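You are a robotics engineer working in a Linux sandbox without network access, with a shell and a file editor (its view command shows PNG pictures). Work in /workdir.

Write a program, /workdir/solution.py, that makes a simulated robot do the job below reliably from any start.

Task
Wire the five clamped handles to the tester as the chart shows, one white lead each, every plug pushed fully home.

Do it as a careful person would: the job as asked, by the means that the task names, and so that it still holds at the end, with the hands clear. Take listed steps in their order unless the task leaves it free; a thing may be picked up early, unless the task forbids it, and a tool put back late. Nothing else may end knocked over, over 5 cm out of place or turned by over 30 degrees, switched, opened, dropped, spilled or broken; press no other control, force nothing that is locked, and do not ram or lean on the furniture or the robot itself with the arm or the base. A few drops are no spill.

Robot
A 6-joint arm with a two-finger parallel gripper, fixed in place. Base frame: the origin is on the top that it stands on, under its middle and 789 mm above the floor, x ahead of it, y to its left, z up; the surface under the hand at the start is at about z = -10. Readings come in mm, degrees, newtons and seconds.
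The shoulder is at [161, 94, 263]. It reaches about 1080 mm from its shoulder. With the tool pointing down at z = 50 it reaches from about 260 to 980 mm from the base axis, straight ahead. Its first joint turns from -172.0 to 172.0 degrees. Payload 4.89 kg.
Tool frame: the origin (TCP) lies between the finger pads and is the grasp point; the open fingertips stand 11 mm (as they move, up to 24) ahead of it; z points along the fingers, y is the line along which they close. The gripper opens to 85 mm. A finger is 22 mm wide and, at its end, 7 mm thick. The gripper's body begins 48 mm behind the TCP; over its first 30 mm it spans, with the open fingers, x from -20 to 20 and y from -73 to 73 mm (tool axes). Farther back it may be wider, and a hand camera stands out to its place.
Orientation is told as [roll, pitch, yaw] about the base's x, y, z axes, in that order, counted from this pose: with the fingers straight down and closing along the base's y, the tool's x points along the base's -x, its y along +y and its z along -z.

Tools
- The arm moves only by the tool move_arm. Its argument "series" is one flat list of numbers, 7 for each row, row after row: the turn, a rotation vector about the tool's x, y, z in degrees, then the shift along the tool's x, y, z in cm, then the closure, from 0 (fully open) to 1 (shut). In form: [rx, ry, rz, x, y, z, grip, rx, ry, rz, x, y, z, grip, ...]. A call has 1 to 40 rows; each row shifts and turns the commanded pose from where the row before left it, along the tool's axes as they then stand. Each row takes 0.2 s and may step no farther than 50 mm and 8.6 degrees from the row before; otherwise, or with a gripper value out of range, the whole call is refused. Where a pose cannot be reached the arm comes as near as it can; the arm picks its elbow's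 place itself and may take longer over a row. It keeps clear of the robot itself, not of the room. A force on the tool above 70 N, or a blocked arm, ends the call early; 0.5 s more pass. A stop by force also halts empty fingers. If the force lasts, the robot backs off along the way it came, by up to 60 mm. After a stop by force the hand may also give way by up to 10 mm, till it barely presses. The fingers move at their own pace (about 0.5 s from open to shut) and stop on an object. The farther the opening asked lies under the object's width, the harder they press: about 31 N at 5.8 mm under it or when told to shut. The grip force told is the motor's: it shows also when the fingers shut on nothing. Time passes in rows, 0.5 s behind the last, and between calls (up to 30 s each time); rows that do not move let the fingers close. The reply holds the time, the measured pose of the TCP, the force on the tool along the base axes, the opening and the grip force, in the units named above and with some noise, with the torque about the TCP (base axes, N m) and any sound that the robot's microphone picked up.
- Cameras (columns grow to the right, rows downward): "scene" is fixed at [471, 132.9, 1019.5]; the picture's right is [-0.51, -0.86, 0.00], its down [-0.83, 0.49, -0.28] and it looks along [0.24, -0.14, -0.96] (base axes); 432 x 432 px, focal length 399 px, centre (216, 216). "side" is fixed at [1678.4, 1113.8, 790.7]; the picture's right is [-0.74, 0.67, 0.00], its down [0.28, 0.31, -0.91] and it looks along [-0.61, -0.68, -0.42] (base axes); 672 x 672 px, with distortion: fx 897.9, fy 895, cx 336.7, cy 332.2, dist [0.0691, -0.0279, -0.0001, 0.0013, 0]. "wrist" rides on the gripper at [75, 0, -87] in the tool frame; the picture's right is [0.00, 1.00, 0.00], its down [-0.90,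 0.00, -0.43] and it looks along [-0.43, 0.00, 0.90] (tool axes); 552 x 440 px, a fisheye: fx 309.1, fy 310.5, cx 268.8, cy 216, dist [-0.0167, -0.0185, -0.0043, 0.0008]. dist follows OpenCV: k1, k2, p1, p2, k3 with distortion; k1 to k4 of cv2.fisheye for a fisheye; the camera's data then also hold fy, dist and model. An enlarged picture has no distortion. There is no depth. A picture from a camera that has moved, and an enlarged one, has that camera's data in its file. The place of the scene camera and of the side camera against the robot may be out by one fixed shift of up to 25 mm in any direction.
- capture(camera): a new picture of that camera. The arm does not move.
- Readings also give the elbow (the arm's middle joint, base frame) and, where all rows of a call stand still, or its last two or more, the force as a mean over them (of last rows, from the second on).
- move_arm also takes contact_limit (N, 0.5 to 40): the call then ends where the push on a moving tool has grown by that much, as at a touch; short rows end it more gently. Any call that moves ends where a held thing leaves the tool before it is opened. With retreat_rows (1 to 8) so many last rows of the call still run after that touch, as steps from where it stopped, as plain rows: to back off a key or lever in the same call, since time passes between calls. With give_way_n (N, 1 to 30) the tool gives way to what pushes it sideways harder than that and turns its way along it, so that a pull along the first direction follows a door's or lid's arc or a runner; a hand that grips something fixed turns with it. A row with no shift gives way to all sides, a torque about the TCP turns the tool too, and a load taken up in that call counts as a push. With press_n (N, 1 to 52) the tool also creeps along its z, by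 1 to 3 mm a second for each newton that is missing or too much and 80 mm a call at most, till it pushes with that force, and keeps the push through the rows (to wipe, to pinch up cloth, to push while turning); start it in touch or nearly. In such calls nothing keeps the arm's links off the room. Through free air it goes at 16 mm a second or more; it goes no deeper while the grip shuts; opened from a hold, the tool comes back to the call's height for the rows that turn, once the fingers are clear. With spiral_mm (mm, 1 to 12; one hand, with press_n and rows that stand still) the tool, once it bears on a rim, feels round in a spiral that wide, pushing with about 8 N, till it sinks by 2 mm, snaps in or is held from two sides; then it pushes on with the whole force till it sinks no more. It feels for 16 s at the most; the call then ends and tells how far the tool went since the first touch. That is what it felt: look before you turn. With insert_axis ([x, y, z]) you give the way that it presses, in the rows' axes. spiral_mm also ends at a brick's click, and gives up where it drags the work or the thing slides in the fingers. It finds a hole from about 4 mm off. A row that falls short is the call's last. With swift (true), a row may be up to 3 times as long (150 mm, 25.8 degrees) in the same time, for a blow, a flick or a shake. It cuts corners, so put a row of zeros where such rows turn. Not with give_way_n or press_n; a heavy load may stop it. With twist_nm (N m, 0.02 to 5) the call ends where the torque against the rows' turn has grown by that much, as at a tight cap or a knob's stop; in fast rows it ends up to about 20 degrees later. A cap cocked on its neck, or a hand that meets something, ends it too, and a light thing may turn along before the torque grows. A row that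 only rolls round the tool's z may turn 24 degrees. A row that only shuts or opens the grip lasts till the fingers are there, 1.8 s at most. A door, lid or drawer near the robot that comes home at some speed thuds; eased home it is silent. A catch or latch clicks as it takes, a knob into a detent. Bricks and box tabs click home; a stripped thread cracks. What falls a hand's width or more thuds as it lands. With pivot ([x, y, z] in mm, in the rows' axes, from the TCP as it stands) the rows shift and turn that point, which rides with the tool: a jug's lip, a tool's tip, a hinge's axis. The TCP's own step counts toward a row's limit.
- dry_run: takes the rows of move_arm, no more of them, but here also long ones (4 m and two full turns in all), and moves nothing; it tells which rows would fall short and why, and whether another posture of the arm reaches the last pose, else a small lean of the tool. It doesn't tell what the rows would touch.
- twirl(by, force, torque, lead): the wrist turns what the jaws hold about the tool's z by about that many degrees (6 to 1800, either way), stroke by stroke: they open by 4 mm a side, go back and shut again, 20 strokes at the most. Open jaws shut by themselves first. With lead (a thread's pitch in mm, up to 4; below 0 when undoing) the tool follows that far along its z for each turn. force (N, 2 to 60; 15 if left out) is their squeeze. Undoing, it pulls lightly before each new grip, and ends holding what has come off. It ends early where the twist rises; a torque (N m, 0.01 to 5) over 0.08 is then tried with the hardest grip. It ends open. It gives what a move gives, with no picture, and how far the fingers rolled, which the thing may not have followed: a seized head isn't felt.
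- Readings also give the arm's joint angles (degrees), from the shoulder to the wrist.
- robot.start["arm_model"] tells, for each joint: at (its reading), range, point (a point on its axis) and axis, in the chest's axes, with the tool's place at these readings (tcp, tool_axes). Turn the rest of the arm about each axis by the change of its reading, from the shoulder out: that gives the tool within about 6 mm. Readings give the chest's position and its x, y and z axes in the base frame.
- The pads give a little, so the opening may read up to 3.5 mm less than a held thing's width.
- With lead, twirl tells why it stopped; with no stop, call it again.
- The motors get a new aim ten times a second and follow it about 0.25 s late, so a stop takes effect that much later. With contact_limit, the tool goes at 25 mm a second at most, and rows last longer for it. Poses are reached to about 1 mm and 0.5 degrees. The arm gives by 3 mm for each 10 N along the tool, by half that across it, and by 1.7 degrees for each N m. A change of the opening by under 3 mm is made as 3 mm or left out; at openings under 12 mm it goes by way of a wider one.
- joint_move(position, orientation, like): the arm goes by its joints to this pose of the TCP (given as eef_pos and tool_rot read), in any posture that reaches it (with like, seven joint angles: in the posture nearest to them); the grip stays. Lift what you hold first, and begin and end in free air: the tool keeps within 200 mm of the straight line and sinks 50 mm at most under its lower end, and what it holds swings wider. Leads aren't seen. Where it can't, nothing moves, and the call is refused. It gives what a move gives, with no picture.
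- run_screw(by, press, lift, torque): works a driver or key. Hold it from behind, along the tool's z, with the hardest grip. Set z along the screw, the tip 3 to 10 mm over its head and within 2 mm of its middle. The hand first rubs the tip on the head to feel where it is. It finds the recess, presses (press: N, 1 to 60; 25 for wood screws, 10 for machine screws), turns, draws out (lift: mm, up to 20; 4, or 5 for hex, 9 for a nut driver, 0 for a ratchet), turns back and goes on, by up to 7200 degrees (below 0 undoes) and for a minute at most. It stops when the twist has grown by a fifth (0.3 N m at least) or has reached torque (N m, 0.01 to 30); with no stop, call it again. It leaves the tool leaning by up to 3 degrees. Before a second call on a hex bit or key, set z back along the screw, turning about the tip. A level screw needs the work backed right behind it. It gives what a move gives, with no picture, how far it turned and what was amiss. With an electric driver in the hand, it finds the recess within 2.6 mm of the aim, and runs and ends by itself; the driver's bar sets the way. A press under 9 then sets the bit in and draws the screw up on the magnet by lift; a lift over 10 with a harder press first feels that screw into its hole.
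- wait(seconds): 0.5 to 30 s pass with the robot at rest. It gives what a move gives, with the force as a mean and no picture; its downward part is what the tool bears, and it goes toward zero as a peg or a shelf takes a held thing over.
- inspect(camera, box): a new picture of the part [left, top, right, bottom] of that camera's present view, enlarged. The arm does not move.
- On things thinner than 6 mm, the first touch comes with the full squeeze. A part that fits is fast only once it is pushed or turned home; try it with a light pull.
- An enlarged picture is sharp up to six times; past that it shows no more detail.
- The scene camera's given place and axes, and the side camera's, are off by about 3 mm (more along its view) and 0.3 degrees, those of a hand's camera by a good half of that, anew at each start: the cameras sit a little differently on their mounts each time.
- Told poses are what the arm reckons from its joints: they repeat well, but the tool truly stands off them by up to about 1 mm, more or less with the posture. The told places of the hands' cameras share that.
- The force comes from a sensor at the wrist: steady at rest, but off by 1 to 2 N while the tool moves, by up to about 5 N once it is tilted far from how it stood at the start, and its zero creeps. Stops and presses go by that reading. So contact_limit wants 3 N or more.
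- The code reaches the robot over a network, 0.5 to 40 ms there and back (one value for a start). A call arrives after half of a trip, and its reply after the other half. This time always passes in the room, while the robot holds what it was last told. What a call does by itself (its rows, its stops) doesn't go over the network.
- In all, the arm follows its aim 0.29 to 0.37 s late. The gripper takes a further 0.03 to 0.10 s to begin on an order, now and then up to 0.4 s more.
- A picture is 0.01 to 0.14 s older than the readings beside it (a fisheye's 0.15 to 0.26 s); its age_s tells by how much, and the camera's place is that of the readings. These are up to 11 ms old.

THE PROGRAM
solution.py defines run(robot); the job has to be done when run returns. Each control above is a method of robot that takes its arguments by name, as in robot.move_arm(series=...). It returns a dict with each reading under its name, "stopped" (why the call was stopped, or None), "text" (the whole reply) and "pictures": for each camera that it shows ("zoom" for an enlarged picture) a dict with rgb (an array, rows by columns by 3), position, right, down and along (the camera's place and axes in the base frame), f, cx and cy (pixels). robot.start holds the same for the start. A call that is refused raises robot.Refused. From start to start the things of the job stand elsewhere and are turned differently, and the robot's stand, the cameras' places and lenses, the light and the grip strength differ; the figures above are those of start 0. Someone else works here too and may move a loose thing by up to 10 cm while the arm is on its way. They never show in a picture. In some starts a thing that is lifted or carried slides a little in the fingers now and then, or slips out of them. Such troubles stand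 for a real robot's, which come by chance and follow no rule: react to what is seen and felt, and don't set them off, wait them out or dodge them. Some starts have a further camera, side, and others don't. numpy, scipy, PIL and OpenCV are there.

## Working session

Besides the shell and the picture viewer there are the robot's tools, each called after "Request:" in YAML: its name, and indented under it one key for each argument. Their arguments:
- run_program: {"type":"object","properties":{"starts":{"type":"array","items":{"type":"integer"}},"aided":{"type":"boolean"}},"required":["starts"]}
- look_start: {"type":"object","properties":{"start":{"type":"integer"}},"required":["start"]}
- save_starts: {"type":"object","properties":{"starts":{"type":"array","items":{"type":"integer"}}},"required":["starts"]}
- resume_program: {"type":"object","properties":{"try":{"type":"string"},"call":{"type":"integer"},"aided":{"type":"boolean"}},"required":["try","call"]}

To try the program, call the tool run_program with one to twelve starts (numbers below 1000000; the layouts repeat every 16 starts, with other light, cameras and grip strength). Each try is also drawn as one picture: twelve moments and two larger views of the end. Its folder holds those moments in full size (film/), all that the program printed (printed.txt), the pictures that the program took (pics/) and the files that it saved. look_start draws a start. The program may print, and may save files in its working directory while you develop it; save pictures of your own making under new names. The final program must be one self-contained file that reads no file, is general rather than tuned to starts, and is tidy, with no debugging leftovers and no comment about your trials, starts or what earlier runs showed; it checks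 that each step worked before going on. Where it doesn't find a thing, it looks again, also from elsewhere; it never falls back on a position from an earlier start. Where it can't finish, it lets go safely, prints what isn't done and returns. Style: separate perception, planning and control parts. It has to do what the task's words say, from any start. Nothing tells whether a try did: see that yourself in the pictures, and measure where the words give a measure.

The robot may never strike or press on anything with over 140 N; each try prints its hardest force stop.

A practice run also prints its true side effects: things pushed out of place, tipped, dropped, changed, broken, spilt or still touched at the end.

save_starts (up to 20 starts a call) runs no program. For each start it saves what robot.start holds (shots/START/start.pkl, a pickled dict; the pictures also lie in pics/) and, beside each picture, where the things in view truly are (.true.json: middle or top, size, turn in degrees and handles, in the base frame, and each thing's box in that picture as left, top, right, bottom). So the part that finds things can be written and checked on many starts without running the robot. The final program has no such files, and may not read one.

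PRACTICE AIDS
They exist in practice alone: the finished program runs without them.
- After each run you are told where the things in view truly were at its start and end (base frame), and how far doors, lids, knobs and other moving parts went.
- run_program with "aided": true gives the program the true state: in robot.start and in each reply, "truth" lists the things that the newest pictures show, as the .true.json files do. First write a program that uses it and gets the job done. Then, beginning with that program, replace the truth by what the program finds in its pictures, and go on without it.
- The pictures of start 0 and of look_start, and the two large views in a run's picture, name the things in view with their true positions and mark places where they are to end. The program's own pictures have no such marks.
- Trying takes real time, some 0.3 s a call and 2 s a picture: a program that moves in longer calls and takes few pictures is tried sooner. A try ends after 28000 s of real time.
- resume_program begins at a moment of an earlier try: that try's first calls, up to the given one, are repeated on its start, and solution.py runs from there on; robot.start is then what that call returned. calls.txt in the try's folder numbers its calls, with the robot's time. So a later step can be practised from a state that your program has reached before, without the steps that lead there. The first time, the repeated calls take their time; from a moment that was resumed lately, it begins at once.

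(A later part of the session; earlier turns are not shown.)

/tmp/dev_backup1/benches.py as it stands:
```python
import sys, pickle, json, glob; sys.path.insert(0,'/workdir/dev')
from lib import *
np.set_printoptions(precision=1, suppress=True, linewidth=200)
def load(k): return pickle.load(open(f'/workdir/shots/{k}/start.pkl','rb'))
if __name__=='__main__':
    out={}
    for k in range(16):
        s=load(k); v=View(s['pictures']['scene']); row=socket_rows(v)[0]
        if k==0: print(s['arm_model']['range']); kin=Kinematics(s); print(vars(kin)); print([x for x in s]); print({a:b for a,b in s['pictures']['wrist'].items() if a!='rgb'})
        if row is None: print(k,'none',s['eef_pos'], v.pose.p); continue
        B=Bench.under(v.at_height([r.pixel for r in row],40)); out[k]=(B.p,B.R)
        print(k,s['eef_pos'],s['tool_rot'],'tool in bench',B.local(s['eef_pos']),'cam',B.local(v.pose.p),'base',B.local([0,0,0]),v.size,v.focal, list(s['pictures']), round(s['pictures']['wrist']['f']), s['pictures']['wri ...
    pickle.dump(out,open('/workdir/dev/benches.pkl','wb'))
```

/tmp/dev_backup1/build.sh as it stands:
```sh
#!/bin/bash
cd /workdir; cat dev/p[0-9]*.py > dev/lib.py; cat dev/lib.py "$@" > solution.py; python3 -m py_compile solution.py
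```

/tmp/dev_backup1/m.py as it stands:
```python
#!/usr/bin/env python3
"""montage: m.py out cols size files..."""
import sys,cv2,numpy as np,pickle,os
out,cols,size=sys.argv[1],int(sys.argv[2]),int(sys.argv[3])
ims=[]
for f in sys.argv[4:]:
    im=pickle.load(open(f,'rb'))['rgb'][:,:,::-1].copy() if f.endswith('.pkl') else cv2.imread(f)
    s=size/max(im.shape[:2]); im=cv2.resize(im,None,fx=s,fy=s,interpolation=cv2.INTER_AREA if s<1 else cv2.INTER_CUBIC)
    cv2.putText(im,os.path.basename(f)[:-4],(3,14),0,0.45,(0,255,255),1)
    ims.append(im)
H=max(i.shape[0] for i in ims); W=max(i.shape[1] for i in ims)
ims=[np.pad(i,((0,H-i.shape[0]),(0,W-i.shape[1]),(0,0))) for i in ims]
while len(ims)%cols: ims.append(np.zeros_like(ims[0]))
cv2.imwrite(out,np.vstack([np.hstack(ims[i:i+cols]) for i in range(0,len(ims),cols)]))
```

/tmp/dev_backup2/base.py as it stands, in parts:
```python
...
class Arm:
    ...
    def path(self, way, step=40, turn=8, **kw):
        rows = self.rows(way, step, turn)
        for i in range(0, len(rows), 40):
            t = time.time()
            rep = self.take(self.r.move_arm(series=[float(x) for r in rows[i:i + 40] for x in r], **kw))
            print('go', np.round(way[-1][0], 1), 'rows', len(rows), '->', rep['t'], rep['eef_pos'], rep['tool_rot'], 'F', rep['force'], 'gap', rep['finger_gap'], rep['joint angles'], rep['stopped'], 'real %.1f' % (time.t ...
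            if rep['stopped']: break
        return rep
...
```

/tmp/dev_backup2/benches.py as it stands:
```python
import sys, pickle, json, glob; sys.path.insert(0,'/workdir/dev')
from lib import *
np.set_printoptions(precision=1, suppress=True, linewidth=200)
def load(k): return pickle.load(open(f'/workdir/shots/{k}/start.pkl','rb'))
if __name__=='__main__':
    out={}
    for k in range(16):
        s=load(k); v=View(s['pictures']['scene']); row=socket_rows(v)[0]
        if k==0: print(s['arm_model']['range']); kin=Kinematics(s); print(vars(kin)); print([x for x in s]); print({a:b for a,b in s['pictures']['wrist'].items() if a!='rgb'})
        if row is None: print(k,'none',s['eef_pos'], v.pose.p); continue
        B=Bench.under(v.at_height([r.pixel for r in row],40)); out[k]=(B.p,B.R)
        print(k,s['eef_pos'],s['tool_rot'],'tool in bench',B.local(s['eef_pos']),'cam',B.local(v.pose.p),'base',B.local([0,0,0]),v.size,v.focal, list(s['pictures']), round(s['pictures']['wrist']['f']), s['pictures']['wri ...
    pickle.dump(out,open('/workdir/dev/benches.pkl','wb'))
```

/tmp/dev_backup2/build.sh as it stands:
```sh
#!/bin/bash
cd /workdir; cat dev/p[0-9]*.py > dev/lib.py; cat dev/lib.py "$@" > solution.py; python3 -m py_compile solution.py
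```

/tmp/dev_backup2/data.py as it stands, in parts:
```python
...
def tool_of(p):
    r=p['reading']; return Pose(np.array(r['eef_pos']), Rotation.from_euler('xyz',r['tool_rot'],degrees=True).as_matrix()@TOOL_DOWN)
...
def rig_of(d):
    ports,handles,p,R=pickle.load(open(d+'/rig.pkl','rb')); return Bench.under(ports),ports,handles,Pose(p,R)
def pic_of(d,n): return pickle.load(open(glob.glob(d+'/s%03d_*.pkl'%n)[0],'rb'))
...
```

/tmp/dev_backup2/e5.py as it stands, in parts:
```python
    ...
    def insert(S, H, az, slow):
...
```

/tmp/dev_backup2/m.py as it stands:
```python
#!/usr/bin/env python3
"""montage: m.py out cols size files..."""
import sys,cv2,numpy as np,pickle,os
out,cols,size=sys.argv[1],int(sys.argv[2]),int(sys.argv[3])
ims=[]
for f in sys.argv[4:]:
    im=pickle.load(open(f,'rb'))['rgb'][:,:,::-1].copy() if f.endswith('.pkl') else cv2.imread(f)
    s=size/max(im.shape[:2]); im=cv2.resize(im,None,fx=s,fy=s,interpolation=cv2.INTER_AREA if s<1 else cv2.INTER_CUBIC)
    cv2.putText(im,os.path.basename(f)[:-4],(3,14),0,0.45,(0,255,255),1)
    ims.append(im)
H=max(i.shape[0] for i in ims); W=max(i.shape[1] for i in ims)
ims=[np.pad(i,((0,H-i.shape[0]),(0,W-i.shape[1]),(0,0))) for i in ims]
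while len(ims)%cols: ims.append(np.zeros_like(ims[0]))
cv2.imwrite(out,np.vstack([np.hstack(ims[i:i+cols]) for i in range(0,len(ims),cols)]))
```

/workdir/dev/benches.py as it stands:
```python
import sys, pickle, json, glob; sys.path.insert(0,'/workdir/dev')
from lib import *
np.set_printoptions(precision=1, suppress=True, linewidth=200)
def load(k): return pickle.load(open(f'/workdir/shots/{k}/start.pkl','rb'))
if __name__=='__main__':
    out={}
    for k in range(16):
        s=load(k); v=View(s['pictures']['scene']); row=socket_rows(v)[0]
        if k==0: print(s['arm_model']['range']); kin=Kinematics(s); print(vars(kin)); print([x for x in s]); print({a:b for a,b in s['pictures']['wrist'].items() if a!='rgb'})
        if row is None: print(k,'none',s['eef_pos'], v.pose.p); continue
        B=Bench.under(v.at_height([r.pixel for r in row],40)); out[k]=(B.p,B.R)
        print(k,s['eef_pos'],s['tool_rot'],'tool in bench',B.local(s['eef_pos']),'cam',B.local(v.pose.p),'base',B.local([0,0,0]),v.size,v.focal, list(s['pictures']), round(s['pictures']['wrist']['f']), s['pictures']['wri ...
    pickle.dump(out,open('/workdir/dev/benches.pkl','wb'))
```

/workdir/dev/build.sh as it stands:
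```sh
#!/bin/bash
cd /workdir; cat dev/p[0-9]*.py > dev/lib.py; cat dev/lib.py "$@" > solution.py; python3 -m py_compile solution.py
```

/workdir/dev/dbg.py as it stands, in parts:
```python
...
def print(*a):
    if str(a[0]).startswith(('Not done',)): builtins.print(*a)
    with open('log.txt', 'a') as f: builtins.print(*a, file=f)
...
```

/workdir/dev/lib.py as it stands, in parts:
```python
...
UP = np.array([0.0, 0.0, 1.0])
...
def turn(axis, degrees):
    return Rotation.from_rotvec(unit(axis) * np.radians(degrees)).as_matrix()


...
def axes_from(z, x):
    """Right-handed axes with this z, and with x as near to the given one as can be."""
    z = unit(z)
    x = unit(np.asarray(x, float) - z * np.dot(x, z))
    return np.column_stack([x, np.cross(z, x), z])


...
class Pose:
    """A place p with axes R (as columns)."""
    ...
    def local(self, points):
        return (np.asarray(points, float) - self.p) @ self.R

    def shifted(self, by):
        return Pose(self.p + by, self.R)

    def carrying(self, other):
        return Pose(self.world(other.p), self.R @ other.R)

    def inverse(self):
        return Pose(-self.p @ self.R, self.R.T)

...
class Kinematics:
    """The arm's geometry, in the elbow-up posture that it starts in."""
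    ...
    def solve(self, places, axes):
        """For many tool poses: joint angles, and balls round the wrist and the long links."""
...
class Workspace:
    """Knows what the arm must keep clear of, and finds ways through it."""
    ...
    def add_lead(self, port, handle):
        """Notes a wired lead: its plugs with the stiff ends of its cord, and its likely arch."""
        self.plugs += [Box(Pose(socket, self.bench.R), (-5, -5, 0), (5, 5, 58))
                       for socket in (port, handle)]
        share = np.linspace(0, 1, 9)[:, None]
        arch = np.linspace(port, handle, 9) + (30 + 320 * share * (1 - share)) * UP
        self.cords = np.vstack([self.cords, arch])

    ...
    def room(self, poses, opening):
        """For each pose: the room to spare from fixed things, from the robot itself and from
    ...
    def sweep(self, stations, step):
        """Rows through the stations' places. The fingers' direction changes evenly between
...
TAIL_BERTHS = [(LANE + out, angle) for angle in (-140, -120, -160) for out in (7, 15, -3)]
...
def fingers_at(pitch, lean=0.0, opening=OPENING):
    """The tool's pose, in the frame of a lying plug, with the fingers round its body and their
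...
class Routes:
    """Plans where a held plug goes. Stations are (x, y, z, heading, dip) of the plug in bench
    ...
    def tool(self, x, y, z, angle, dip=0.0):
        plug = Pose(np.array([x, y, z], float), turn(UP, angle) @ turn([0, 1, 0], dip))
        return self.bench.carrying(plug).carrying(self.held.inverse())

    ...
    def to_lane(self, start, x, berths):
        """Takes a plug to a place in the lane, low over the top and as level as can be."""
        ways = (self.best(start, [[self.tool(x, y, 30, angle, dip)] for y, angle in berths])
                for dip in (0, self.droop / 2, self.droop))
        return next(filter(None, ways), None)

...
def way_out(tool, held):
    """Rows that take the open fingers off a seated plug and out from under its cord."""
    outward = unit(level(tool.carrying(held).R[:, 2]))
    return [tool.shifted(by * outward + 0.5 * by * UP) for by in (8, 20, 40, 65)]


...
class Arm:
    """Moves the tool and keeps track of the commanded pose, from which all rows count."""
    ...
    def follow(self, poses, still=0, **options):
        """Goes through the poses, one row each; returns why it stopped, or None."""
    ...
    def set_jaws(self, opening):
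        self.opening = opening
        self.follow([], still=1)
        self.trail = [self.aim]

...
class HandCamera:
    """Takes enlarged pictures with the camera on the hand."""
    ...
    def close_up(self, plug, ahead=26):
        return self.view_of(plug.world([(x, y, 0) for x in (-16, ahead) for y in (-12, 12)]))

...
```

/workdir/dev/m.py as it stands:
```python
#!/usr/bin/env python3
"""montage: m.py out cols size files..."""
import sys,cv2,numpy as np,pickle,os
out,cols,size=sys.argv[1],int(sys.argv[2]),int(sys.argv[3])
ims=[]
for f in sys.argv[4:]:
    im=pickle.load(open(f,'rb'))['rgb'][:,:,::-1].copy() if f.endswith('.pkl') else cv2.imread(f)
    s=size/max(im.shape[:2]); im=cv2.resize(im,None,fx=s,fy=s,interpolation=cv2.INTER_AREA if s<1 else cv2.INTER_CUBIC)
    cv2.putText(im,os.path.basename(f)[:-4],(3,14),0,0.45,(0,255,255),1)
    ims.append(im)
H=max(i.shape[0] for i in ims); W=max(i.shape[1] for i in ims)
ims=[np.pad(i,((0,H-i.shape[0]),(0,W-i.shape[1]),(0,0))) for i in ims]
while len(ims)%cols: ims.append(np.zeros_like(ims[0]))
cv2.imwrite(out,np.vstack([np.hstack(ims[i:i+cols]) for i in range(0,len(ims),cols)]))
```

View /workdir/v/a.png

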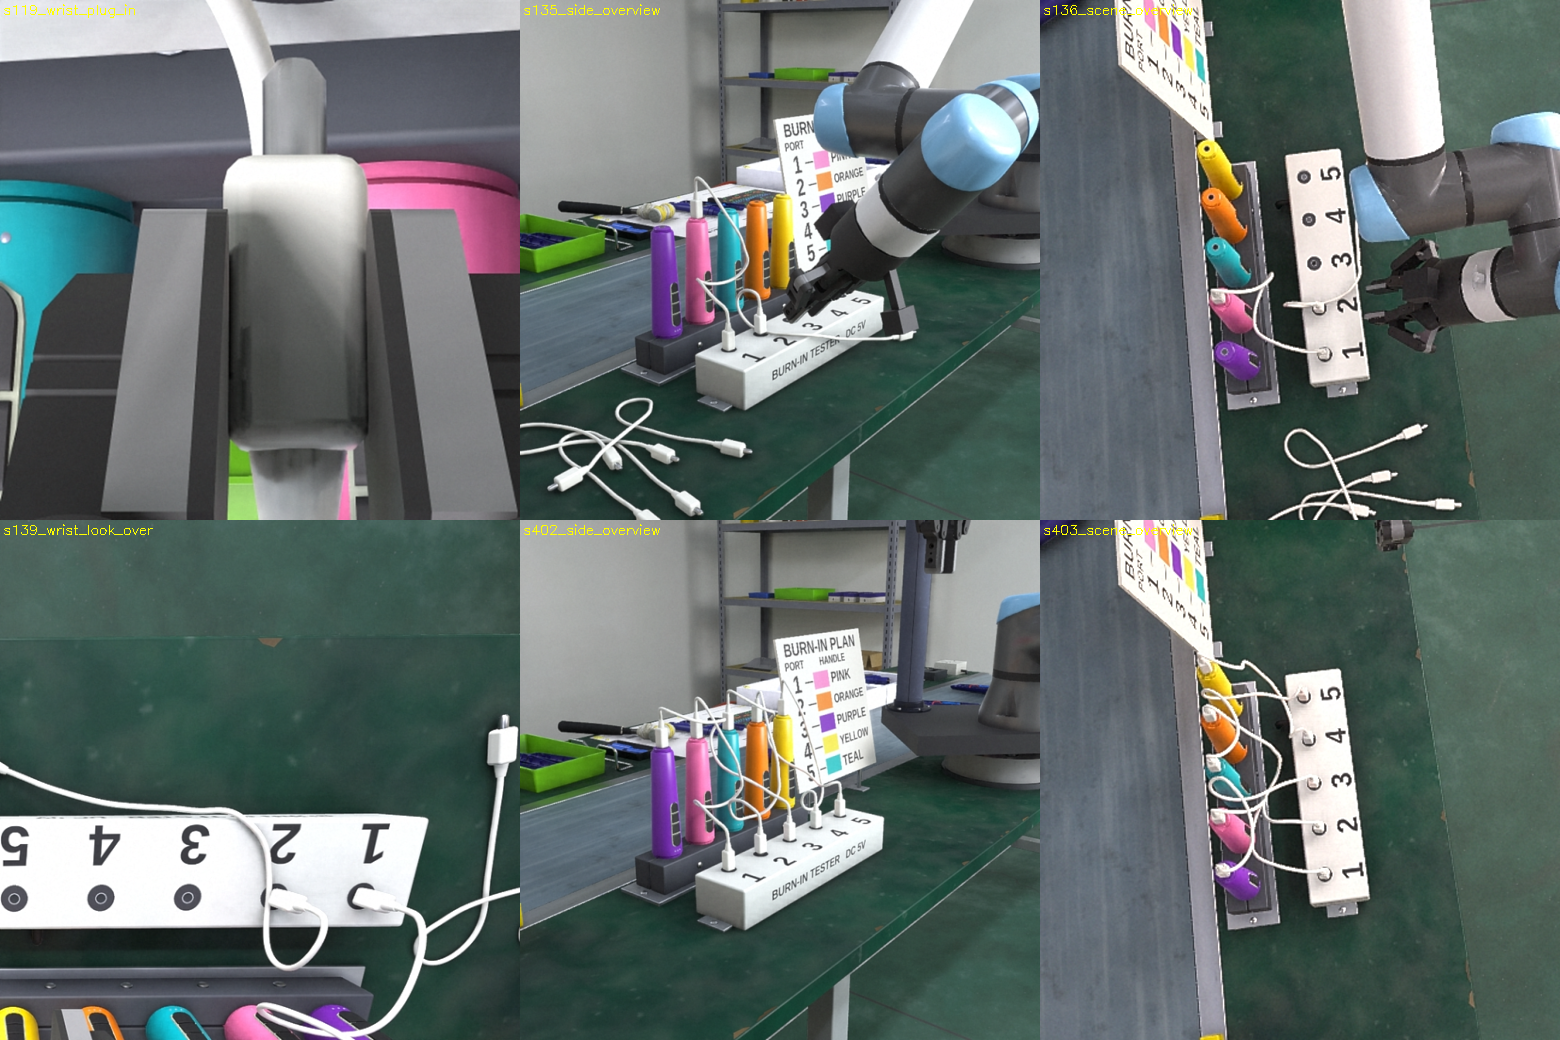

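```bash
cd /workdir; cat > dev/c.sh <<'EOF'
#!/bin/bash
# c.sh RUN START FROM TO : log lines between two call numbers
awk -v a=$3 -v b=$4 '{ if (match($0,/[#@][0-9]+/)) n=substr($0,RSTART+1,RLENGTH-1)+0; if (n>=a && n<=b) print }' /workdir/runs/$1_start$2/log.txt | grep -v '^ *\[' | sed 's/^ *//; s/ r[0-9]* / /; s/  */ /g' | cut -c1-${W:-170} | head -${N:-60}
EOF
chmod +x dev/c.sh; dev/c.sh 023 40 70 95; echo; dev/c.sh 023 41 196 216; echo;  dev/c.sh 023 45 26 37
```

```text
<look_over @71 (P(-45,110 h140 c54) P(184,106 h84 c189) P(-198,101 h101 c102) P(-243,67 h101 c141)) 
<find_free_end @71 P(-45,110 h140 c54) 
>connect_handle @71
#72 t149.2 n9 [-31.7 102.5 58.1] F [-2.2 1. -1.5] g 26.3 J6 26.2
<nose_up @74 -20.99 TRUE [ 1.4 -0.6 6. ] tilt 69 
#75 t151.1 n5 [-38.1 105.1 42.9] F [-0.5 -0.5 -0.3] g 26.3 J6 25.6
#76 t152.1 n1 [-37.8 105.2 40.2] F [-0. 0.1 -0.3] g 26.3 J6 25.2
#77 t155.3 n15 4.0 [-38. 105.1 25.4] F [-1.2 -0.4 0.4] g 26.3 J6 25.3 stopped in row 13: touch
#78 t156.2 n1 [-37.9 105.2 26.7] F [-0.6 -0.3 -0.3] g 26.3 J6 25.2
#79 t157.6 n1 [-37.9 105.2 26.8] F [-0.3 -0.4 -0.4] g 16.9 J6 25.2
<close_on @79 SLANT(-44,110 h142 z[-0.1 0.1 -1. ] w12 o26 c0 cost1.4) Pose([ 5.2 0. 17.6] 59.0) 
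#80 t158.7 n2 [-37.7 104.9 50.5] F [-1.5 0.1 -1.5] g 16.9 J6 25.2
><pick @80 None 
><regrip @80 None 
#81 t183.5 n33 10.0 [ 59.5 -113.4 228.3] F [ 0.9 0. -3.6] g 11.9 J6 -148.7
>plug_in @81
<plug_advance @82 (-0.00 0.59) TRUE [-0.2 0. 6.9] tilt 5 
#83 t185.1 n3 [ 59.7 -114.6 220.5] F [ 0.6 0.4 -3.6] g 11.9 J6 -148.7
#84 t187.0 n9 4.0 [ 60. -114.8 215.8] F [ 0.5 0.3 -2.2] g 11.9 J6 -148.7 stopped in row 7: touch
#85 t197.7 n2 [ 61.8 -121.4 206.8] F [ 1.2 0.2 -3. ] g 11.9 J6 -148.6 the tool went since the first touch: [-3.7, -5.7, -8.9] stopped in row 2: it sank and bears again, o
#86 t199.0 n3 [ 61.9 -121.4 220. ] F [ 0.8 0.2 -3.9] g 11.9 J6 -148.6
#87 t200.3 n3 [ 59.6 -109.2 220.7] F [ 0.8 -0.3 -3.8] g 11.9 J6 -148.0
#88 t202.1 n9 4.0 [ 59.9 -109.2 215.6] F [ 1.1 -0.3 -2.4] g 11.9 J6 -148.0 stopped in row 6: touch
#89 t215.8 n2 [ 60.4 -106.3 211.5] F [-0.1 0.5 -2.1] g 11.9 J6 -149.3 the tool went since the first touch: [2.6, 1.6, -4.1] stopped in row 2: it sank and bears again, or 
#90 t216.9 n2 [ 60.4 -106.4 220.5] F [ 0.3 0.4 -4.6] g 11.9 J6 -149.3
#91 t218.2 n3 [ 59.9 -118.9 220.7] F [ 1.2 -0.2 -3.8] g 11.9 J6 -148.9
#92 t220.7 n9 4.0 [ 59.9 -118.7 210.5] F [ 1.1 0.1 -2.2] g 11.9 J6 -148.9 stopped in row 9: touch
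#93 t230.8 n2 [ 60. -124.4 203. ] F [ 1. -0.4 -1.9] g 11.9 J6 -150.4 the tool went since the first touch: [-4.0, -3.8, -7.6] stopped in row 2: it sank and bears again, or
#94 t232.4 n4 [ 60.3 -124.2 220.3] F [ 1.3 0.1 -4.6] g 11.9 J6 -150.3
!!SETBACK find_socket @94 the pin did not find the socket
Trying again: the pin did not find the socket.

#196 t369.6 n1 [-97.2 110.7 24.9] F [-0.5 0.3 0.3] g 12.2 J6 102.0
<close_on @196 move(-97,111 h81 z[ 0. 0. -1.] w12 o26 c0 cost0.0) Pose([ 0.7 0. 18.9] 89.8) 
#197 t370.7 n2 [-97.4 110.9 49.1] F [ 0. 0.4 -0.8] g 12.2 J6 102.0
><pick @197 None 
#198 t375.1 n19 [-109.7 117.1 38.5] F [0.1 0.4 0. ] g 12.2 J6 -36.5
#199 t378.1 n12 4.0 [-109.5 117.2 24.9] F [0. 0.2 0.3] g 12.2 J6 -36.4 stopped in row 12: touch
#200 t378.9 n1 [-109.4 117.1 25.5] F [-0.1 0.2 -0.3] g 11.9 J6 -36.4
#201 t379.9 n1 [-109.4 117.1 25.6] F [-0.2 -0.2 0.2] g 25.6 J6 -36.4
#202 t381.6 n5 [-109.6 117.3 95.8] F [-0.2 0.6 -0.7] g 25.6 J6 -36.4
><put_down @202 [559.8 180.5 1.9] 
<nose_up @204 0.00 TRUE [ 38.5 -14.2 70.1] tilt 90 
#205 t383.7 n6 [-88.3 138.4 53.6] F [-0.1 0.7 -0.2] g 25.6 J6 -62.2
<nose_up @207 0.00 TRUE [19.5 13.7 27.1] tilt 90 
!!SETBACK pick @207 there is no room to grasp the lead
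Trying again: there is no room to grasp the lead.
#210 t384.7 n1 [-88.3 138.3 53.6] F [-0.2 0.5 -0.1] g 25.6 J6 -62.2
#211 t385.9 n3 [-88. 138.3 93.1] F [-0.4 -0.1 -0.4] g 25.6 J6 -62.2
><let_go @211 None 
#212 t388.8 n10 [-212.7 85. 306.6] F [ 0.1 -0.2 -0.5] g 25.6 J6 -120.5 heard: thud
<look_over @214 (P(-180,58 h180 c9)) 
<find_free_end @214 P(-180,58 h180 c9) 
>connect_handle @214
#215 t393.3 n17 [-180.3 57.7 52.9] F [-0.3 0.1 0.1] g 25.6 J6 -3.3

#26 t38.7 n2 [-138.2 113.3 52.3] F [-1. -1. -2.] g 12.4 J6 49.1
><pick @26 None 
><pick_loose_lead @26 False 
>connect_port @26
>lay_out @26
#27 t55.3 n15 10.0 [-137.7 94.3 450.5] F [ 0.4 -0.7 -0.6] g 12.4 J6 63.8
#28 t60.9 n25 [139.5 134.3 203. ] F [ 0.1 0.4 -1.1] g 12.4 J6 106.1
#30 t67.1 n27 [140.1 134.2 202.7] F [-0.8 0.2 0.1] g 12.4 J6 105.8 heard: thud, thud
#32 t73.2 n27 [140.3 134.2 202.4] F [-0.2 0.6 0.3] g 12.4 J6 106.2 heard: thud
#34 t79.3 n27 [140. 134.5 202.1] F [1. 0.2 0. ] g 12.4 J6 105.9 heard: thud, thud
<lay_out @35 x-90 side 1 tail [-137.7 144. ] 
#36 t83.5 n17 [124.3 22. 98.3] F [-2.4 3.1 -0.4] g 12.4 J6 114.2
>plug_in @36
<plug_advance @37 (0.20 0.59) TRUE [ 0.3 -0.4 0.2] tilt 3 
```

```bash
cd /workdir && python3 dev/m.py v/a.png 4 390 runs/023_start40/s074_*.pkl runs/023_start40/s082_*.pkl runs/023_start40/s095_*.pkl runs/023_start41/s203_*.pkl runs/023_start41/s206_*.pkl runs/023_start41/s208_*.pkl runs/023_start41/s209_*.pkl runs/023_start41/s214_*.pkl runs/023_start45/s029_*.pkl runs/023_start45/s031_*.pkl runs/023_start45/s033_*.pkl runs/023_start45/s035_*.pkl
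```

```text
(no output)
```

View /workdir/v/a.png

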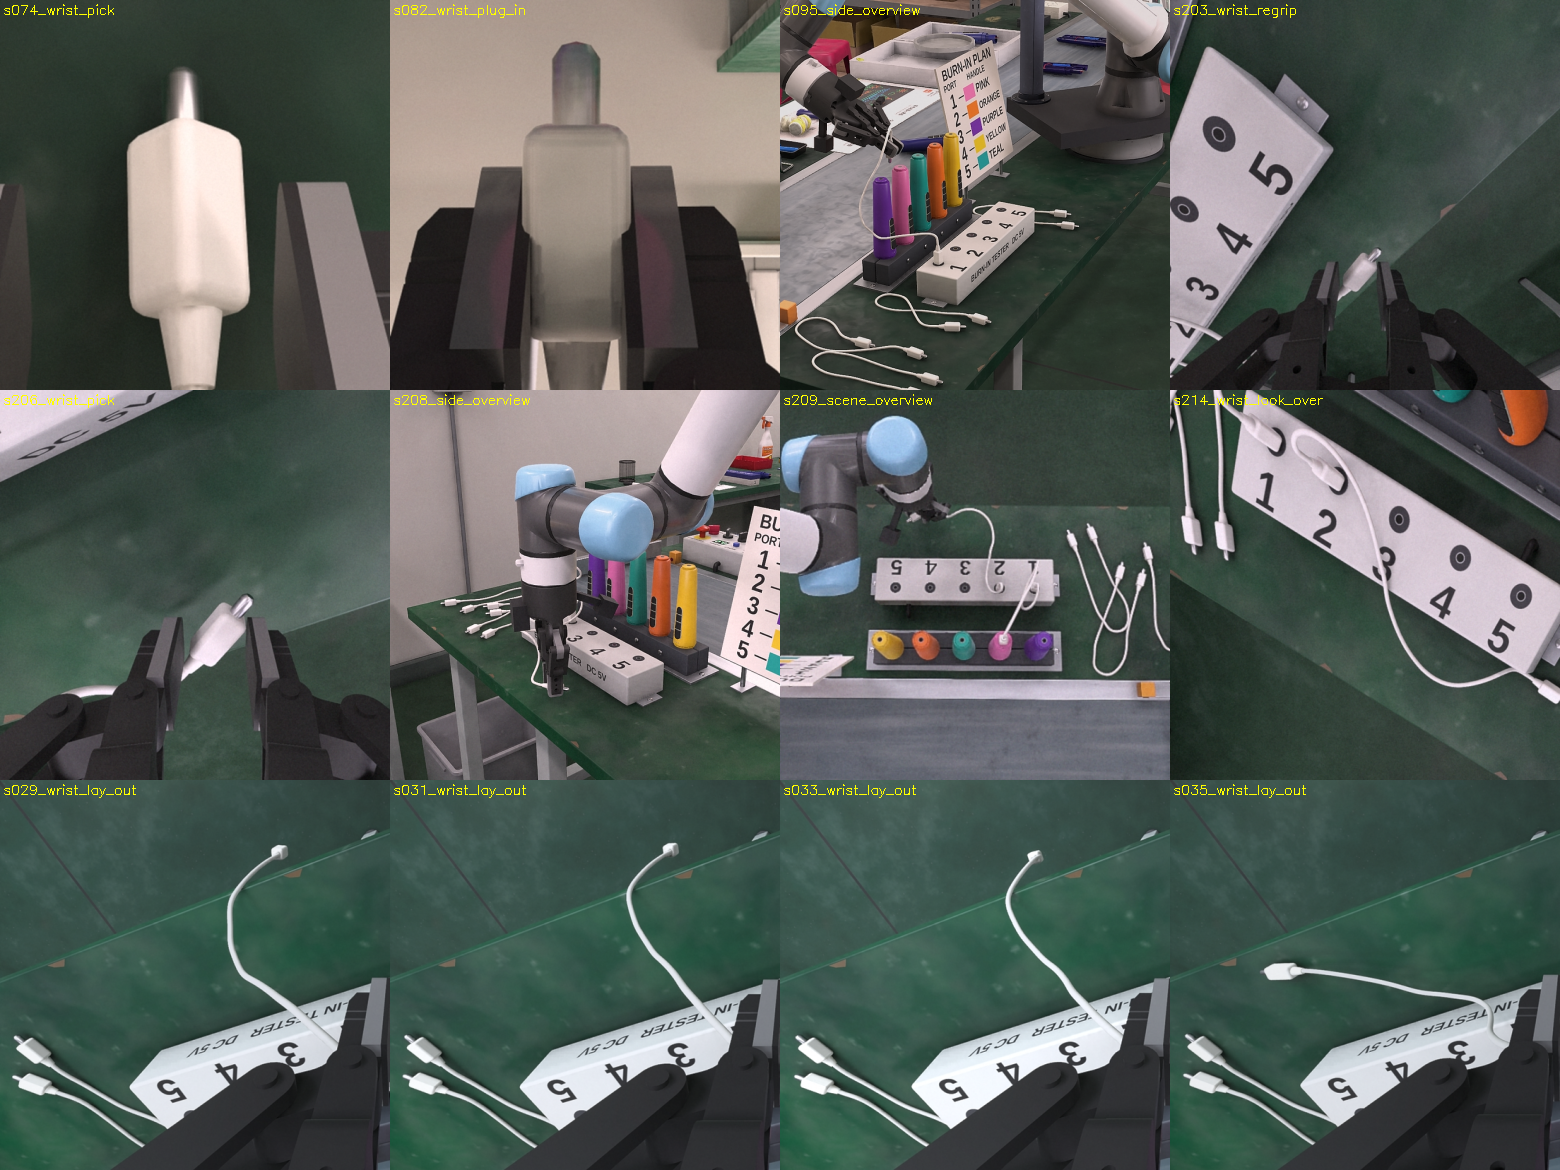

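```bash
cd /workdir && dev/c.sh 023 45 431 450; dev/c.sh 023 41 448 457;  python3 dev/m.py v/a.png 4 390 runs/023_start45/s433_*.pkl runs/023_start45/s435_*.pkl runs/023_start45/s44[345]_*.pkl  runs/023_start41/s43[45]_*.pkl runs/023_start41/s49[12]_*.pkl
```

```text
#431 t878.6 n14 [-300.9 -75.2 290.9] F [ 1. -1. -0.7] g 25.9 J6 33.6
<look_over @433 (P(-243,76 h125 c174)) 
<find_free_end @433 P(-243,76 h125 c174) 
>connect_handle @433
#434 t882.0 n10 [-244.2 76. 53.9] F [ 0.8 -0.1 -0.1] g 25.9 J6 36.8
<nose_up @436 0.82 TRUE [ 1.4 0.1 -0.3] tilt 90 
#437 t883.5 n3 [-243.1 73.8 41.4] F [ 0.3 -0.2 -0.3] g 25.9 J6 37.0
#438 t884.4 n1 [-243.2 74. 38.4] F [1. 0. 0.5] g 25.9 J6 37.0
#439 t887.3 n14 4.0 [-242.8 73.7 23.4] F [0.5 1.2 0.3] g 25.9 J6 37.0 stopped in row 12: touch
#440 t888.1 n1 [-242.9 73.9 24.6] F [ 0.8 0.9 -0.1] g 25.9 J6 37.0
#441 t889.2 n1 [-242.9 73.9 24.7] F [ 1. 0.3 -0.4] g 11.9 J6 37.0
<close_on @441 move(-243,74 h125 z[ 0. 0. -1.] w12 o26 c0 cost0.0) Pose([ 0.1 -0. 18.5] 90.8) 
#442 t890.2 n2 [-243.2 74. 48.4] F [ 0.1 -0.4 -0.5] g 11.9 J6 37.0
><pick @442 None 
!!SETBACK put_down @442 there is no clear way for the arm
Trying again: there is no clear way for the arm.
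#445 t891.4 n2 [-243.4 74.1 36.7] F [ 0.8 -0.1 -0.3] g 11.9 J6 37.0
#446 t892.4 n1 [-243.4 74.1 36.7] F [ 0.7 -0.2 -0.5] g 25.9 J6 36.9
#447 t893.6 n3 [-243.7 74. 76.8] F [ 1. -0.1 -0.7] g 25.9 J6 36.9
><let_go @447 None 
#448 t896.1 n8 [-302.4 -77. 290.1] F [ 0.3 -1.3 -1.2] g 25.9 J6 32.4
<look_over @450 (P(-238,75 h126 c174)) 
<find_free_end @450 P(-238,75 h126 c174) 
>connect_handle @450
#448 t850.1 n17 [207.8 97.2 449.4] F [ 0.7 -0.3 -0.7] g 13.3 J6 87.5
#449 t858.8 n40 [-119.6 92.4 245.4] F [-0.3 -0.1 0. ] g 13.0 J6 -114.3
#450 t860.2 n4 [-102.7 95.5 225.9] F [-0.2 0. 0.1] g 13.0 J6 -108.9
<lay_out @451 x-330 side -1 tail [-365.5 85.7] 
#452 t862.5 n8 [-42.5 115.8 45.4] F [-0.6 1.2 2.5] g 12.2 J6 -148.1
#453 t865.2 n12 4.0 [-42.6 115.7 32. ] F [-0.7 1. 2.6] g 12.2 J6 -148.0 the forearm leant on something, up to 9 N stopped in row 11: touch
#454 t866.1 n1 [-42.8 115.9 33.2] F [-0.7 1. 2.4] g 12.2 J6 -148.0 the forearm leant on something, up to 7 N
#455 t867.1 n1 [-42.7 115.8 33.2] F [-0.7 0.7 2.5] g 26.3 J6 -148.0 the forearm leant on something, up to 4 N
#456 t868.7 n5 [-42.4 115.5 103.2] F [-0.7 0.9 2. ] g 26.3 J6 -148.1
><put_down @456 [619.4 187.8 2.7] 
```

View /workdir/v/a.png

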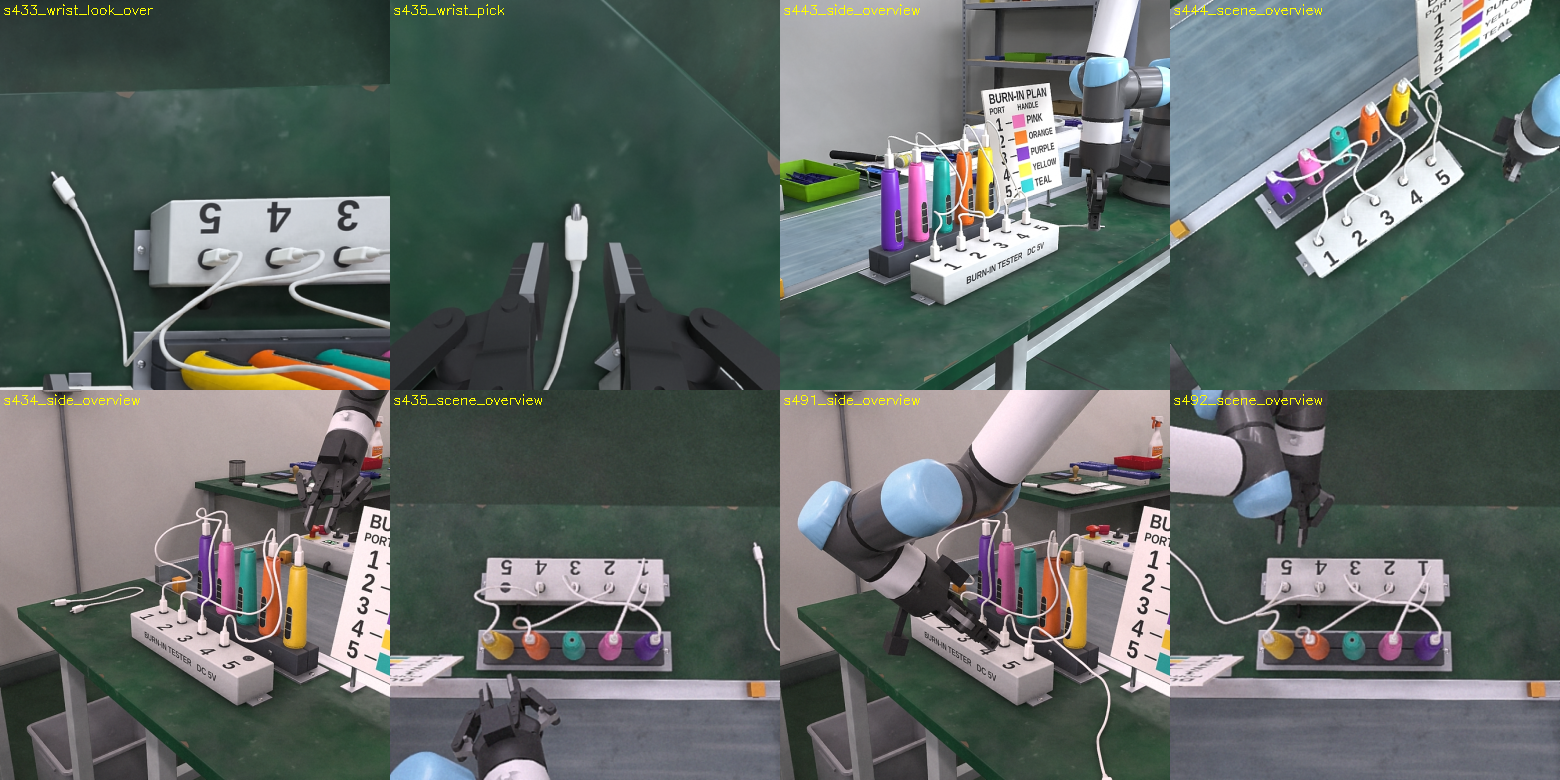

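```bash
cd /workdir && cat > /tmp/u1.py <<'EOF'
import sys; sys.path.insert(0,'/workdir/dev')
from data import *
np.set_printoptions(precision=0,suppress=True,linewidth=200)
def space_of(d,n):
    B,ports,handles,c=rig_of(d); W=Workspace(Kinematics(pickle.load(open(d+'/start.pkl','rb'))),B)
    for p,h in list(zip(ports,handles))[:n]: W.add_lead(p,h)
    return B,W
class Free(Sighting):
    def in_the_way(s,*a): return False, False
if __name__=='__main__':
  B,W=space_of('/workdir/runs/023_start45',4); print(B.local([0,0,0]))
  q=B.carrying(Pose(np.array([-243,74,6.]),turn(UP,125))); tool=q.carrying(fingers_at(0)); R=Routes(W,tool.inverse().carrying(q))
  for x in (-290,-270,-250,-230):
    P=[R.tool(x,y,30,a) for y,a in TAIL_BERTHS]; print(x,W.room(P,12)[0], W.kinematics.solve(np.array([P[0].p]),np.array([P[0].R]))[0], R.to_lane(tool.shifted(25*UP),x,TAIL_BERTHS) is not None)
  rows=W.sweep([tool.shifted(25*UP),R.tool(-290,117,30,-140)],30); print(W.room(rows,12)[0])
  d='/workdir/runs/023_start41'; B,W=space_of(d,4); print(B.local([0,0,0]))
  t=tool_of(pic_of(d,457)).shifted(-70*UP); print(t.R[:,2]@B.R*100, W.room([t],12))
  j,w,l=W.kinematics.solve(t.p[None],t.R[None]); print(j); print(B.local(w[0,:,:3])); print(B.local(l[0,:4,:3]))
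EOF
python3 /tmp/u1.py; dev/c.sh 023 41 440 447 | grep -v '^#'
```

```text
[-659.   44.    6.]
-290 [-3. -2. -4. -3. -2. -4. -3. -2. -4.] [[-20.  17. 154. 170.  90. -53.]] False
-270 [7. 8. 6. 7. 8. 6. 7. 8. 6.] [[-19.  18. 151. 168.  90. -52.]] True
-250 [16. 17. 15. 16. 17. 15. 16. 17. 15.] [[-18.  19. 148. 167.  90. -52.]] True
-230 [26. 26. 25. 26. 26. 25. 26. 26. 25.] [[-18.  20. 144. 165.  90. -51.]] True
[15. 13. 12. 10.  8.  7.  5.  4.  2.  0. -1. -3.]
[-675.  -46.    4.]
[-39.  33. -86.] (array([-9.]), array([3.]))
[[  -3.   45.   92.  111.   73. -148.]]
[[  42.   44.  220.]
 [  62.   27.  263.]
 [  16.   38.  259.]
 [ -22.   41.  277.]
 [ -60.   44.  295.]
 [ -41.   -2.  285.]
 [ -44.  -38.  285.]
 [ -47.  -74.  285.]
 [ -50. -109.  285.]]
[[ -89.  -82.  328.]
 [-121.  -81.  363.]
 [-154.  -79.  397.]
 [-187.  -77.  431.]]
<nose_up @441 0.00 TRUE [4.1 0.1 0.1] tilt 90 
<close_on @446 move(336,69 h101 z[ 0.3 -0.5 -0.8] w12 o20 c0 cost4.4) Pose([ 4.3 -0. 26.8] 120.5) 
><pick @447 None 
><pick_loose_lead @447 True 
>connect_port @447
>lay_out @447
```

```bash
cd /workdir && head -30 dev/e12.py | cut -c1-220; sed -n 1,60p dev/p1_view.py; sed -n '130,134p' runs/023_start44/calls.txt | cut -c1-100
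```

```text
np.set_printoptions(precision=1, suppress=True, linewidth=200)
SOCKET = np.array([787.22, 64.13, 39.65])
def run(robot):
    arm = Arm(robot); arm.opening = 0
    a = np.radians(44.8)
    held = Pose(np.array([-4.3, 0, 24.5]), axes_from([np.cos(a), 0, -np.sin(a)], [np.sin(a), 0, np.cos(a)]))
    held = held.shifted(held.R @ [1.4, 0, 0.9])
    hand = Hand(arm, None, None); hand.held = Pose(held.p, held.R @ turn([0, 1, 0], TILT))
    def truth(): print('true', [(t['centre'], t.get('tilt')) for t in robot.capture(camera='wrist')['truth'] if t['name'] == 'white plug' and t['centre'][2] > 30])
    rest, upright = hand.find_socket(SOCKET, 0); truth(); out = []
    print('tip', -arm.pose.carrying(hand.held).shifted(-PIN_END * UP).local(SOCKET))
    bear = arm.bear
    def spy(*a):
        load = bear(*a); out.append('%.1f/%.0f/%.0f%s' % (-hand.pin_from(SOCKET)[2], load, Pose(0, upright).turn_to(arm.pose) @ hand.held.R[:, 1], '*' * arm.seated)); return load
    arm.bear = spy
    hand.push_home(SOCKET, rest, upright, 0); print(' '.join(out)); truth()
    arm.set_jaws(26); truth()
TILT = -14
# ======================================================================================
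# Perception
# ======================================================================================

class View:
    """A picture together with the camera that took it."""

    def __init__(self, picture, correction=ORIGIN):
        self.rgb = np.ascontiguousarray(picture["rgb"], dtype=np.uint8)
        axes = np.column_stack([picture["right"], picture["down"], picture["along"]])
        self.told = Pose(np.array(picture["position"], float),
                         Rotation.from_matrix(axes).as_matrix())
        self.pose = self.told.carrying(correction)
        self.focal = np.array([picture["f"], picture.get("fy", picture["f"])], float)
        self.centre = np.array([picture["cx"], picture["cy"]], float) - 0.5
        self.fisheye = picture["dist"] if picture.get("model") == "fisheye" else None
        self.size = np.array(self.rgb.shape[1::-1])

    def pixels_of(self, local):
        """Pixels of points given in the camera's axes."""
        if self.fisheye is None:
            scale = 1 / np.maximum(local[..., 2], 1e-3)
        else:
            radius = np.maximum(norm(local[..., :2]), 1e-9)
            theta = np.minimum(np.arctan2(radius, local[..., 2]), 1.4)
            bend = sum(k * theta ** (2 * i + 2) for i, k in enumerate(self.fisheye))
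            scale = theta * (1 + bend) / radius
        return self.centre + self.focal * local[..., :2] * scale[..., None]

    def project(self, points):
        return self.pixels_of(self.pose.local(points))

    def shows(self, points, margin=0):
        pixels = self.project(points)
        return np.all((pixels >= margin) & (pixels <= self.size - 1 - margin), axis=-1)

    def rays(self, pixels):
        """Directions through pixels of a picture without distortion."""
        flat = (np.asarray(pixels, float) - self.centre) / self.focal
        return unit(np.concatenate([flat, np.ones_like(flat[..., :1])], -1) @ self.pose.R.T)

    def at_height(self, pixels, z):
        rays = self.rays(pixels)
        return self.pose.p + rays * (z - self.pose.p[2]) / np.minimum(rays[..., 2:], -1e-3)

    def colours(self, points):
        """The picture's colours at a two-dimensional array of points."""
        pixels = np.clip(self.project(points), -9, 9999).astype(np.float32)
        return cv2.remap(self.rgb, pixels[..., 0], pixels[..., 1], cv2.INTER_LINEAR)


def saturation(rgb):
    rgb = np.asarray(rgb, float)
    return 1 - rgb.min(-1) / np.maximum(rgb.max(-1), 1)


# ---- sockets -------------------------------------------------------------------------

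class Spot:
    """A dark, level, round spot; place and radius are those at 100 mm under the camera."""
130 267.0 s move_arm
131 268.1 s move_arm
132 269.6 s move_arm
133 270.7 s move_arm
134 272.2 s move_arm
```

```bash
cd /workdir && cat > dev/e13.py <<'EOF'

import pickle
def run(robot):
    arm = Arm(robot); arm.opening = 0
    a = np.radians(44.3)
    held = Pose(np.array([-2.1, 0, 25.4]), axes_from([np.cos(a), 0, -np.sin(a)], [np.sin(a), 0, np.cos(a)]))
    robot.start['pictures'] = robot.capture(camera='wrist')['pictures']
    cam = HandCamera(robot, arm); plug = arm.pose.carrying(held); n = [0]; inspect = robot.inspect
    class R:
        def inspect(s, **k):
            rep = inspect(**k); pic = dict(rep['pictures']['zoom']); pic['rgb'] = np.array(pic['rgb']); pic['truth'] = rep.get('truth'); pic['plug'] = (plug.p, plug.R)
            n[0] += 1; pickle.dump(pic, open('s%03d_x.pkl' % n[0], 'wb')); return rep
    cam.robot = R()
    cam.close_up(plug); seat = arm.pose, held
    arm.set_jaws(26); arm.follow([], still=2); cam.close_up(plug)
    arm.follow(way_out(*seat), still=2); cam.close_up(plug)
EOF
dev/build.sh dev/e13.py
```

```text
(no output)
```

Request:
resume_program:
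  try: "023_start44"
  call: 132
  aided: true

```text
start 44: the program ran to its end; ended at 274 s after 7 calls; force stops 0; side effects: none; picture: runs/024_start44/film.png
truly, at the start (base frame, mm): white lead middle [656.0, -728.0, -5.0]; white plug middle [695.0, -618.0, -3.0], turned 140.0 degrees; white plug middle [701.0, -667.0, -2.0], turned 118.0 degrees; white lead middle [705.0, -670.0, -7.0]; white plug middle [804.0, -624.0, -3.0], turned 128.0 degrees; white plug middle [779.0, -592.0, -3.0], turned 128.0 degrees; white lead middle [638.0, -644.0, -2.0]; white plug middle [690.0, -549.0, -3.0], turned 152.0 degrees; white plug middle [734.0, -703.0, -2.0], turned 39.0 degrees; white lead middle [327.0, -336.0, -6.0]; white plug middle [455.0, -309.0, -3.0], turned 89.0 degrees; white plug middle [346.0, -239.0, -3.0], turned 146.0 degrees; white lead middle [107.0, -346.0, -7.0]; white plug middle [201.0, -302.0, -3.0], turned 117.0 degrees; white plug middle [152.0, -237.0, -3.0], turned 145.0 degrees
truly, at the end (base frame, mm): white lead middle [656.0, -728.0, -5.0]; white plug middle [695.0, -618.0, -3.0], turned 140.0 degrees; white plug middle [701.0, -667.0, -2.0], turned 118.0 degrees; white lead middle [705.0, -670.0, -7.0]; white plug middle [804.0, -624.0, -3.0], turned 128.0 degrees; white plug middle [779.0, -592.0, -3.0], turned 128.0 degrees; white lead middle [638.0, -644.0, -2.0]; white plug middle [690.0, -549.0, -3.0], turned 152.0 degrees; white plug middle [734.0, -703.0, -2.0], turned 39.0 degrees; white lead middle [468.0, -555.0, 135.0]; white plug middle [544.0, -548.0, 53.0], turned 127.0 degrees; white plug middle [431.0, -582.0, 184.0], turned 138.0 degrees; white lead middle [479.0, -450.0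, 40.0]; white plug middle [500.0, -508.0, 55.0], turned 125.0 degrees; white plug middle [412.0, -302.0, -3.0], turned 26.0 degrees
```

Request:
resume_program:
  try: "023_start44"
  call: 48
  aided: true

```text
start 44: the program ran to its end; ended at 100 s after 7 calls; force stops 0; side effects: none; picture: runs/025_start44/film.png
truly, at the start (base frame, mm): white lead middle [656.0, -728.0, -5.0]; white plug middle [695.0, -618.0, -3.0], turned 140.0 degrees; white plug middle [701.0, -667.0, -2.0], turned 118.0 degrees; white lead middle [705.0, -670.0, -7.0]; white plug middle [804.0, -624.0, -3.0], turned 128.0 degrees; white plug middle [779.0, -592.0, -3.0], turned 128.0 degrees; white lead middle [638.0, -644.0, -2.0]; white plug middle [690.0, -549.0, -3.0], turned 152.0 degrees; white plug middle [734.0, -703.0, -2.0], turned 39.0 degrees; white lead middle [327.0, -336.0, -6.0]; white plug middle [455.0, -309.0, -3.0], turned 89.0 degrees; white plug middle [346.0, -239.0, -3.0], turned 146.0 degrees; white lead middle [107.0, -346.0, -7.0]; white plug middle [201.0, -302.0, -3.0], turned 117.0 degrees; white plug middle [152.0, -237.0, -3.0], turned 145.0 degrees
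truly, at the end (base frame, mm): white lead middle [656.0, -728.0, -5.0]; white plug middle [695.0, -618.0, -3.0], turned 140.0 degrees; white plug middle [701.0, -667.0, -2.0], turned 118.0 degrees; white lead middle [705.0, -670.0, -7.0]; white plug middle [804.0, -624.0, -3.0], turned 128.0 degrees; white plug middle [779.0, -592.0, -3.0], turned 128.0 degrees; white lead middle [638.0, -644.0, -2.0]; white plug middle [690.0, -549.0, -3.0], turned 152.0 degrees; white plug middle [734.0, -703.0, -2.0], turned 39.0 degrees; white lead middle [513.0, -505.0, 55.0]; white plug middle [543.0, -548.0, 53.0], turned 127.0 degrees; white plug middle [510.0, -354.0, 0.0], turned 2.0 degrees; white lead middle [107.0, -346.0, -7.0]; white plug middle [201.0, -302.0, -3.0], turned 117.0 degrees; white plug middle [152.0, -237.0, -3.0], turned 145.0 degrees
```

Request:
resume_program:
  try: "023_start44"
  call: 74
  aided: true

```text
start 44: the program ran to its end; ended at 157 s after 7 calls; force stops 0; side effects: none; picture: runs/026_start44/film.png
truly, at the start (base frame, mm): white lead middle [656.0, -728.0, -5.0]; white plug middle [695.0, -618.0, -3.0], turned 140.0 degrees; white plug middle [701.0, -667.0, -2.0], turned 118.0 degrees; white lead middle [705.0, -670.0, -7.0]; white plug middle [804.0, -624.0, -3.0], turned 128.0 degrees; white plug middle [779.0, -592.0, -3.0], turned 128.0 degrees; white lead middle [638.0, -644.0, -2.0]; white plug middle [690.0, -549.0, -3.0], turned 152.0 degrees; white plug middle [734.0, -703.0, -2.0], turned 39.0 degrees; white lead middle [327.0, -336.0, -6.0]; white plug middle [455.0, -309.0, -3.0], turned 89.0 degrees; white plug middle [346.0, -239.0, -3.0], turned 146.0 degrees; white lead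 middle [107.0, -346.0, -7.0]; white plug middle [201.0, -302.0, -3.0], turned 117.0 degrees; white plug middle [152.0, -237.0, -3.0], turned 145.0 degrees
truly, at the end (base frame, mm): white lead middle [656.0, -728.0, -5.0]; white plug middle [695.0, -618.0, -3.0], turned 140.0 degrees; white plug middle [701.0, -667.0, -2.0], turned 118.0 degrees; white lead middle [705.0, -670.0, -7.0]; white plug middle [804.0, -624.0, -3.0], turned 128.0 degrees; white plug middle [779.0, -592.0, -3.0], turned 128.0 degrees; white lead middle [638.0, -644.0, -2.0]; white plug middle [690.0, -549.0, -3.0], turned 152.0 degrees; white plug middle [734.0, -703.0, -2.0], turned 39.0 degrees; white lead middle [469.0, -554.0, 137.0]; white plug middle [544.0, -548.0, 53.0], turned 127.0 degrees; white plug middle [431.0, -582.0, 186.0], turned 138.0 degrees; white lead middle [107.0, -346.0, -7.0]; white plug middle [201.0, -302.0, -3.0], turned 117.0 degrees; white plug middle [152.0, -237.0, -3.0], turned 145.0 degrees
```

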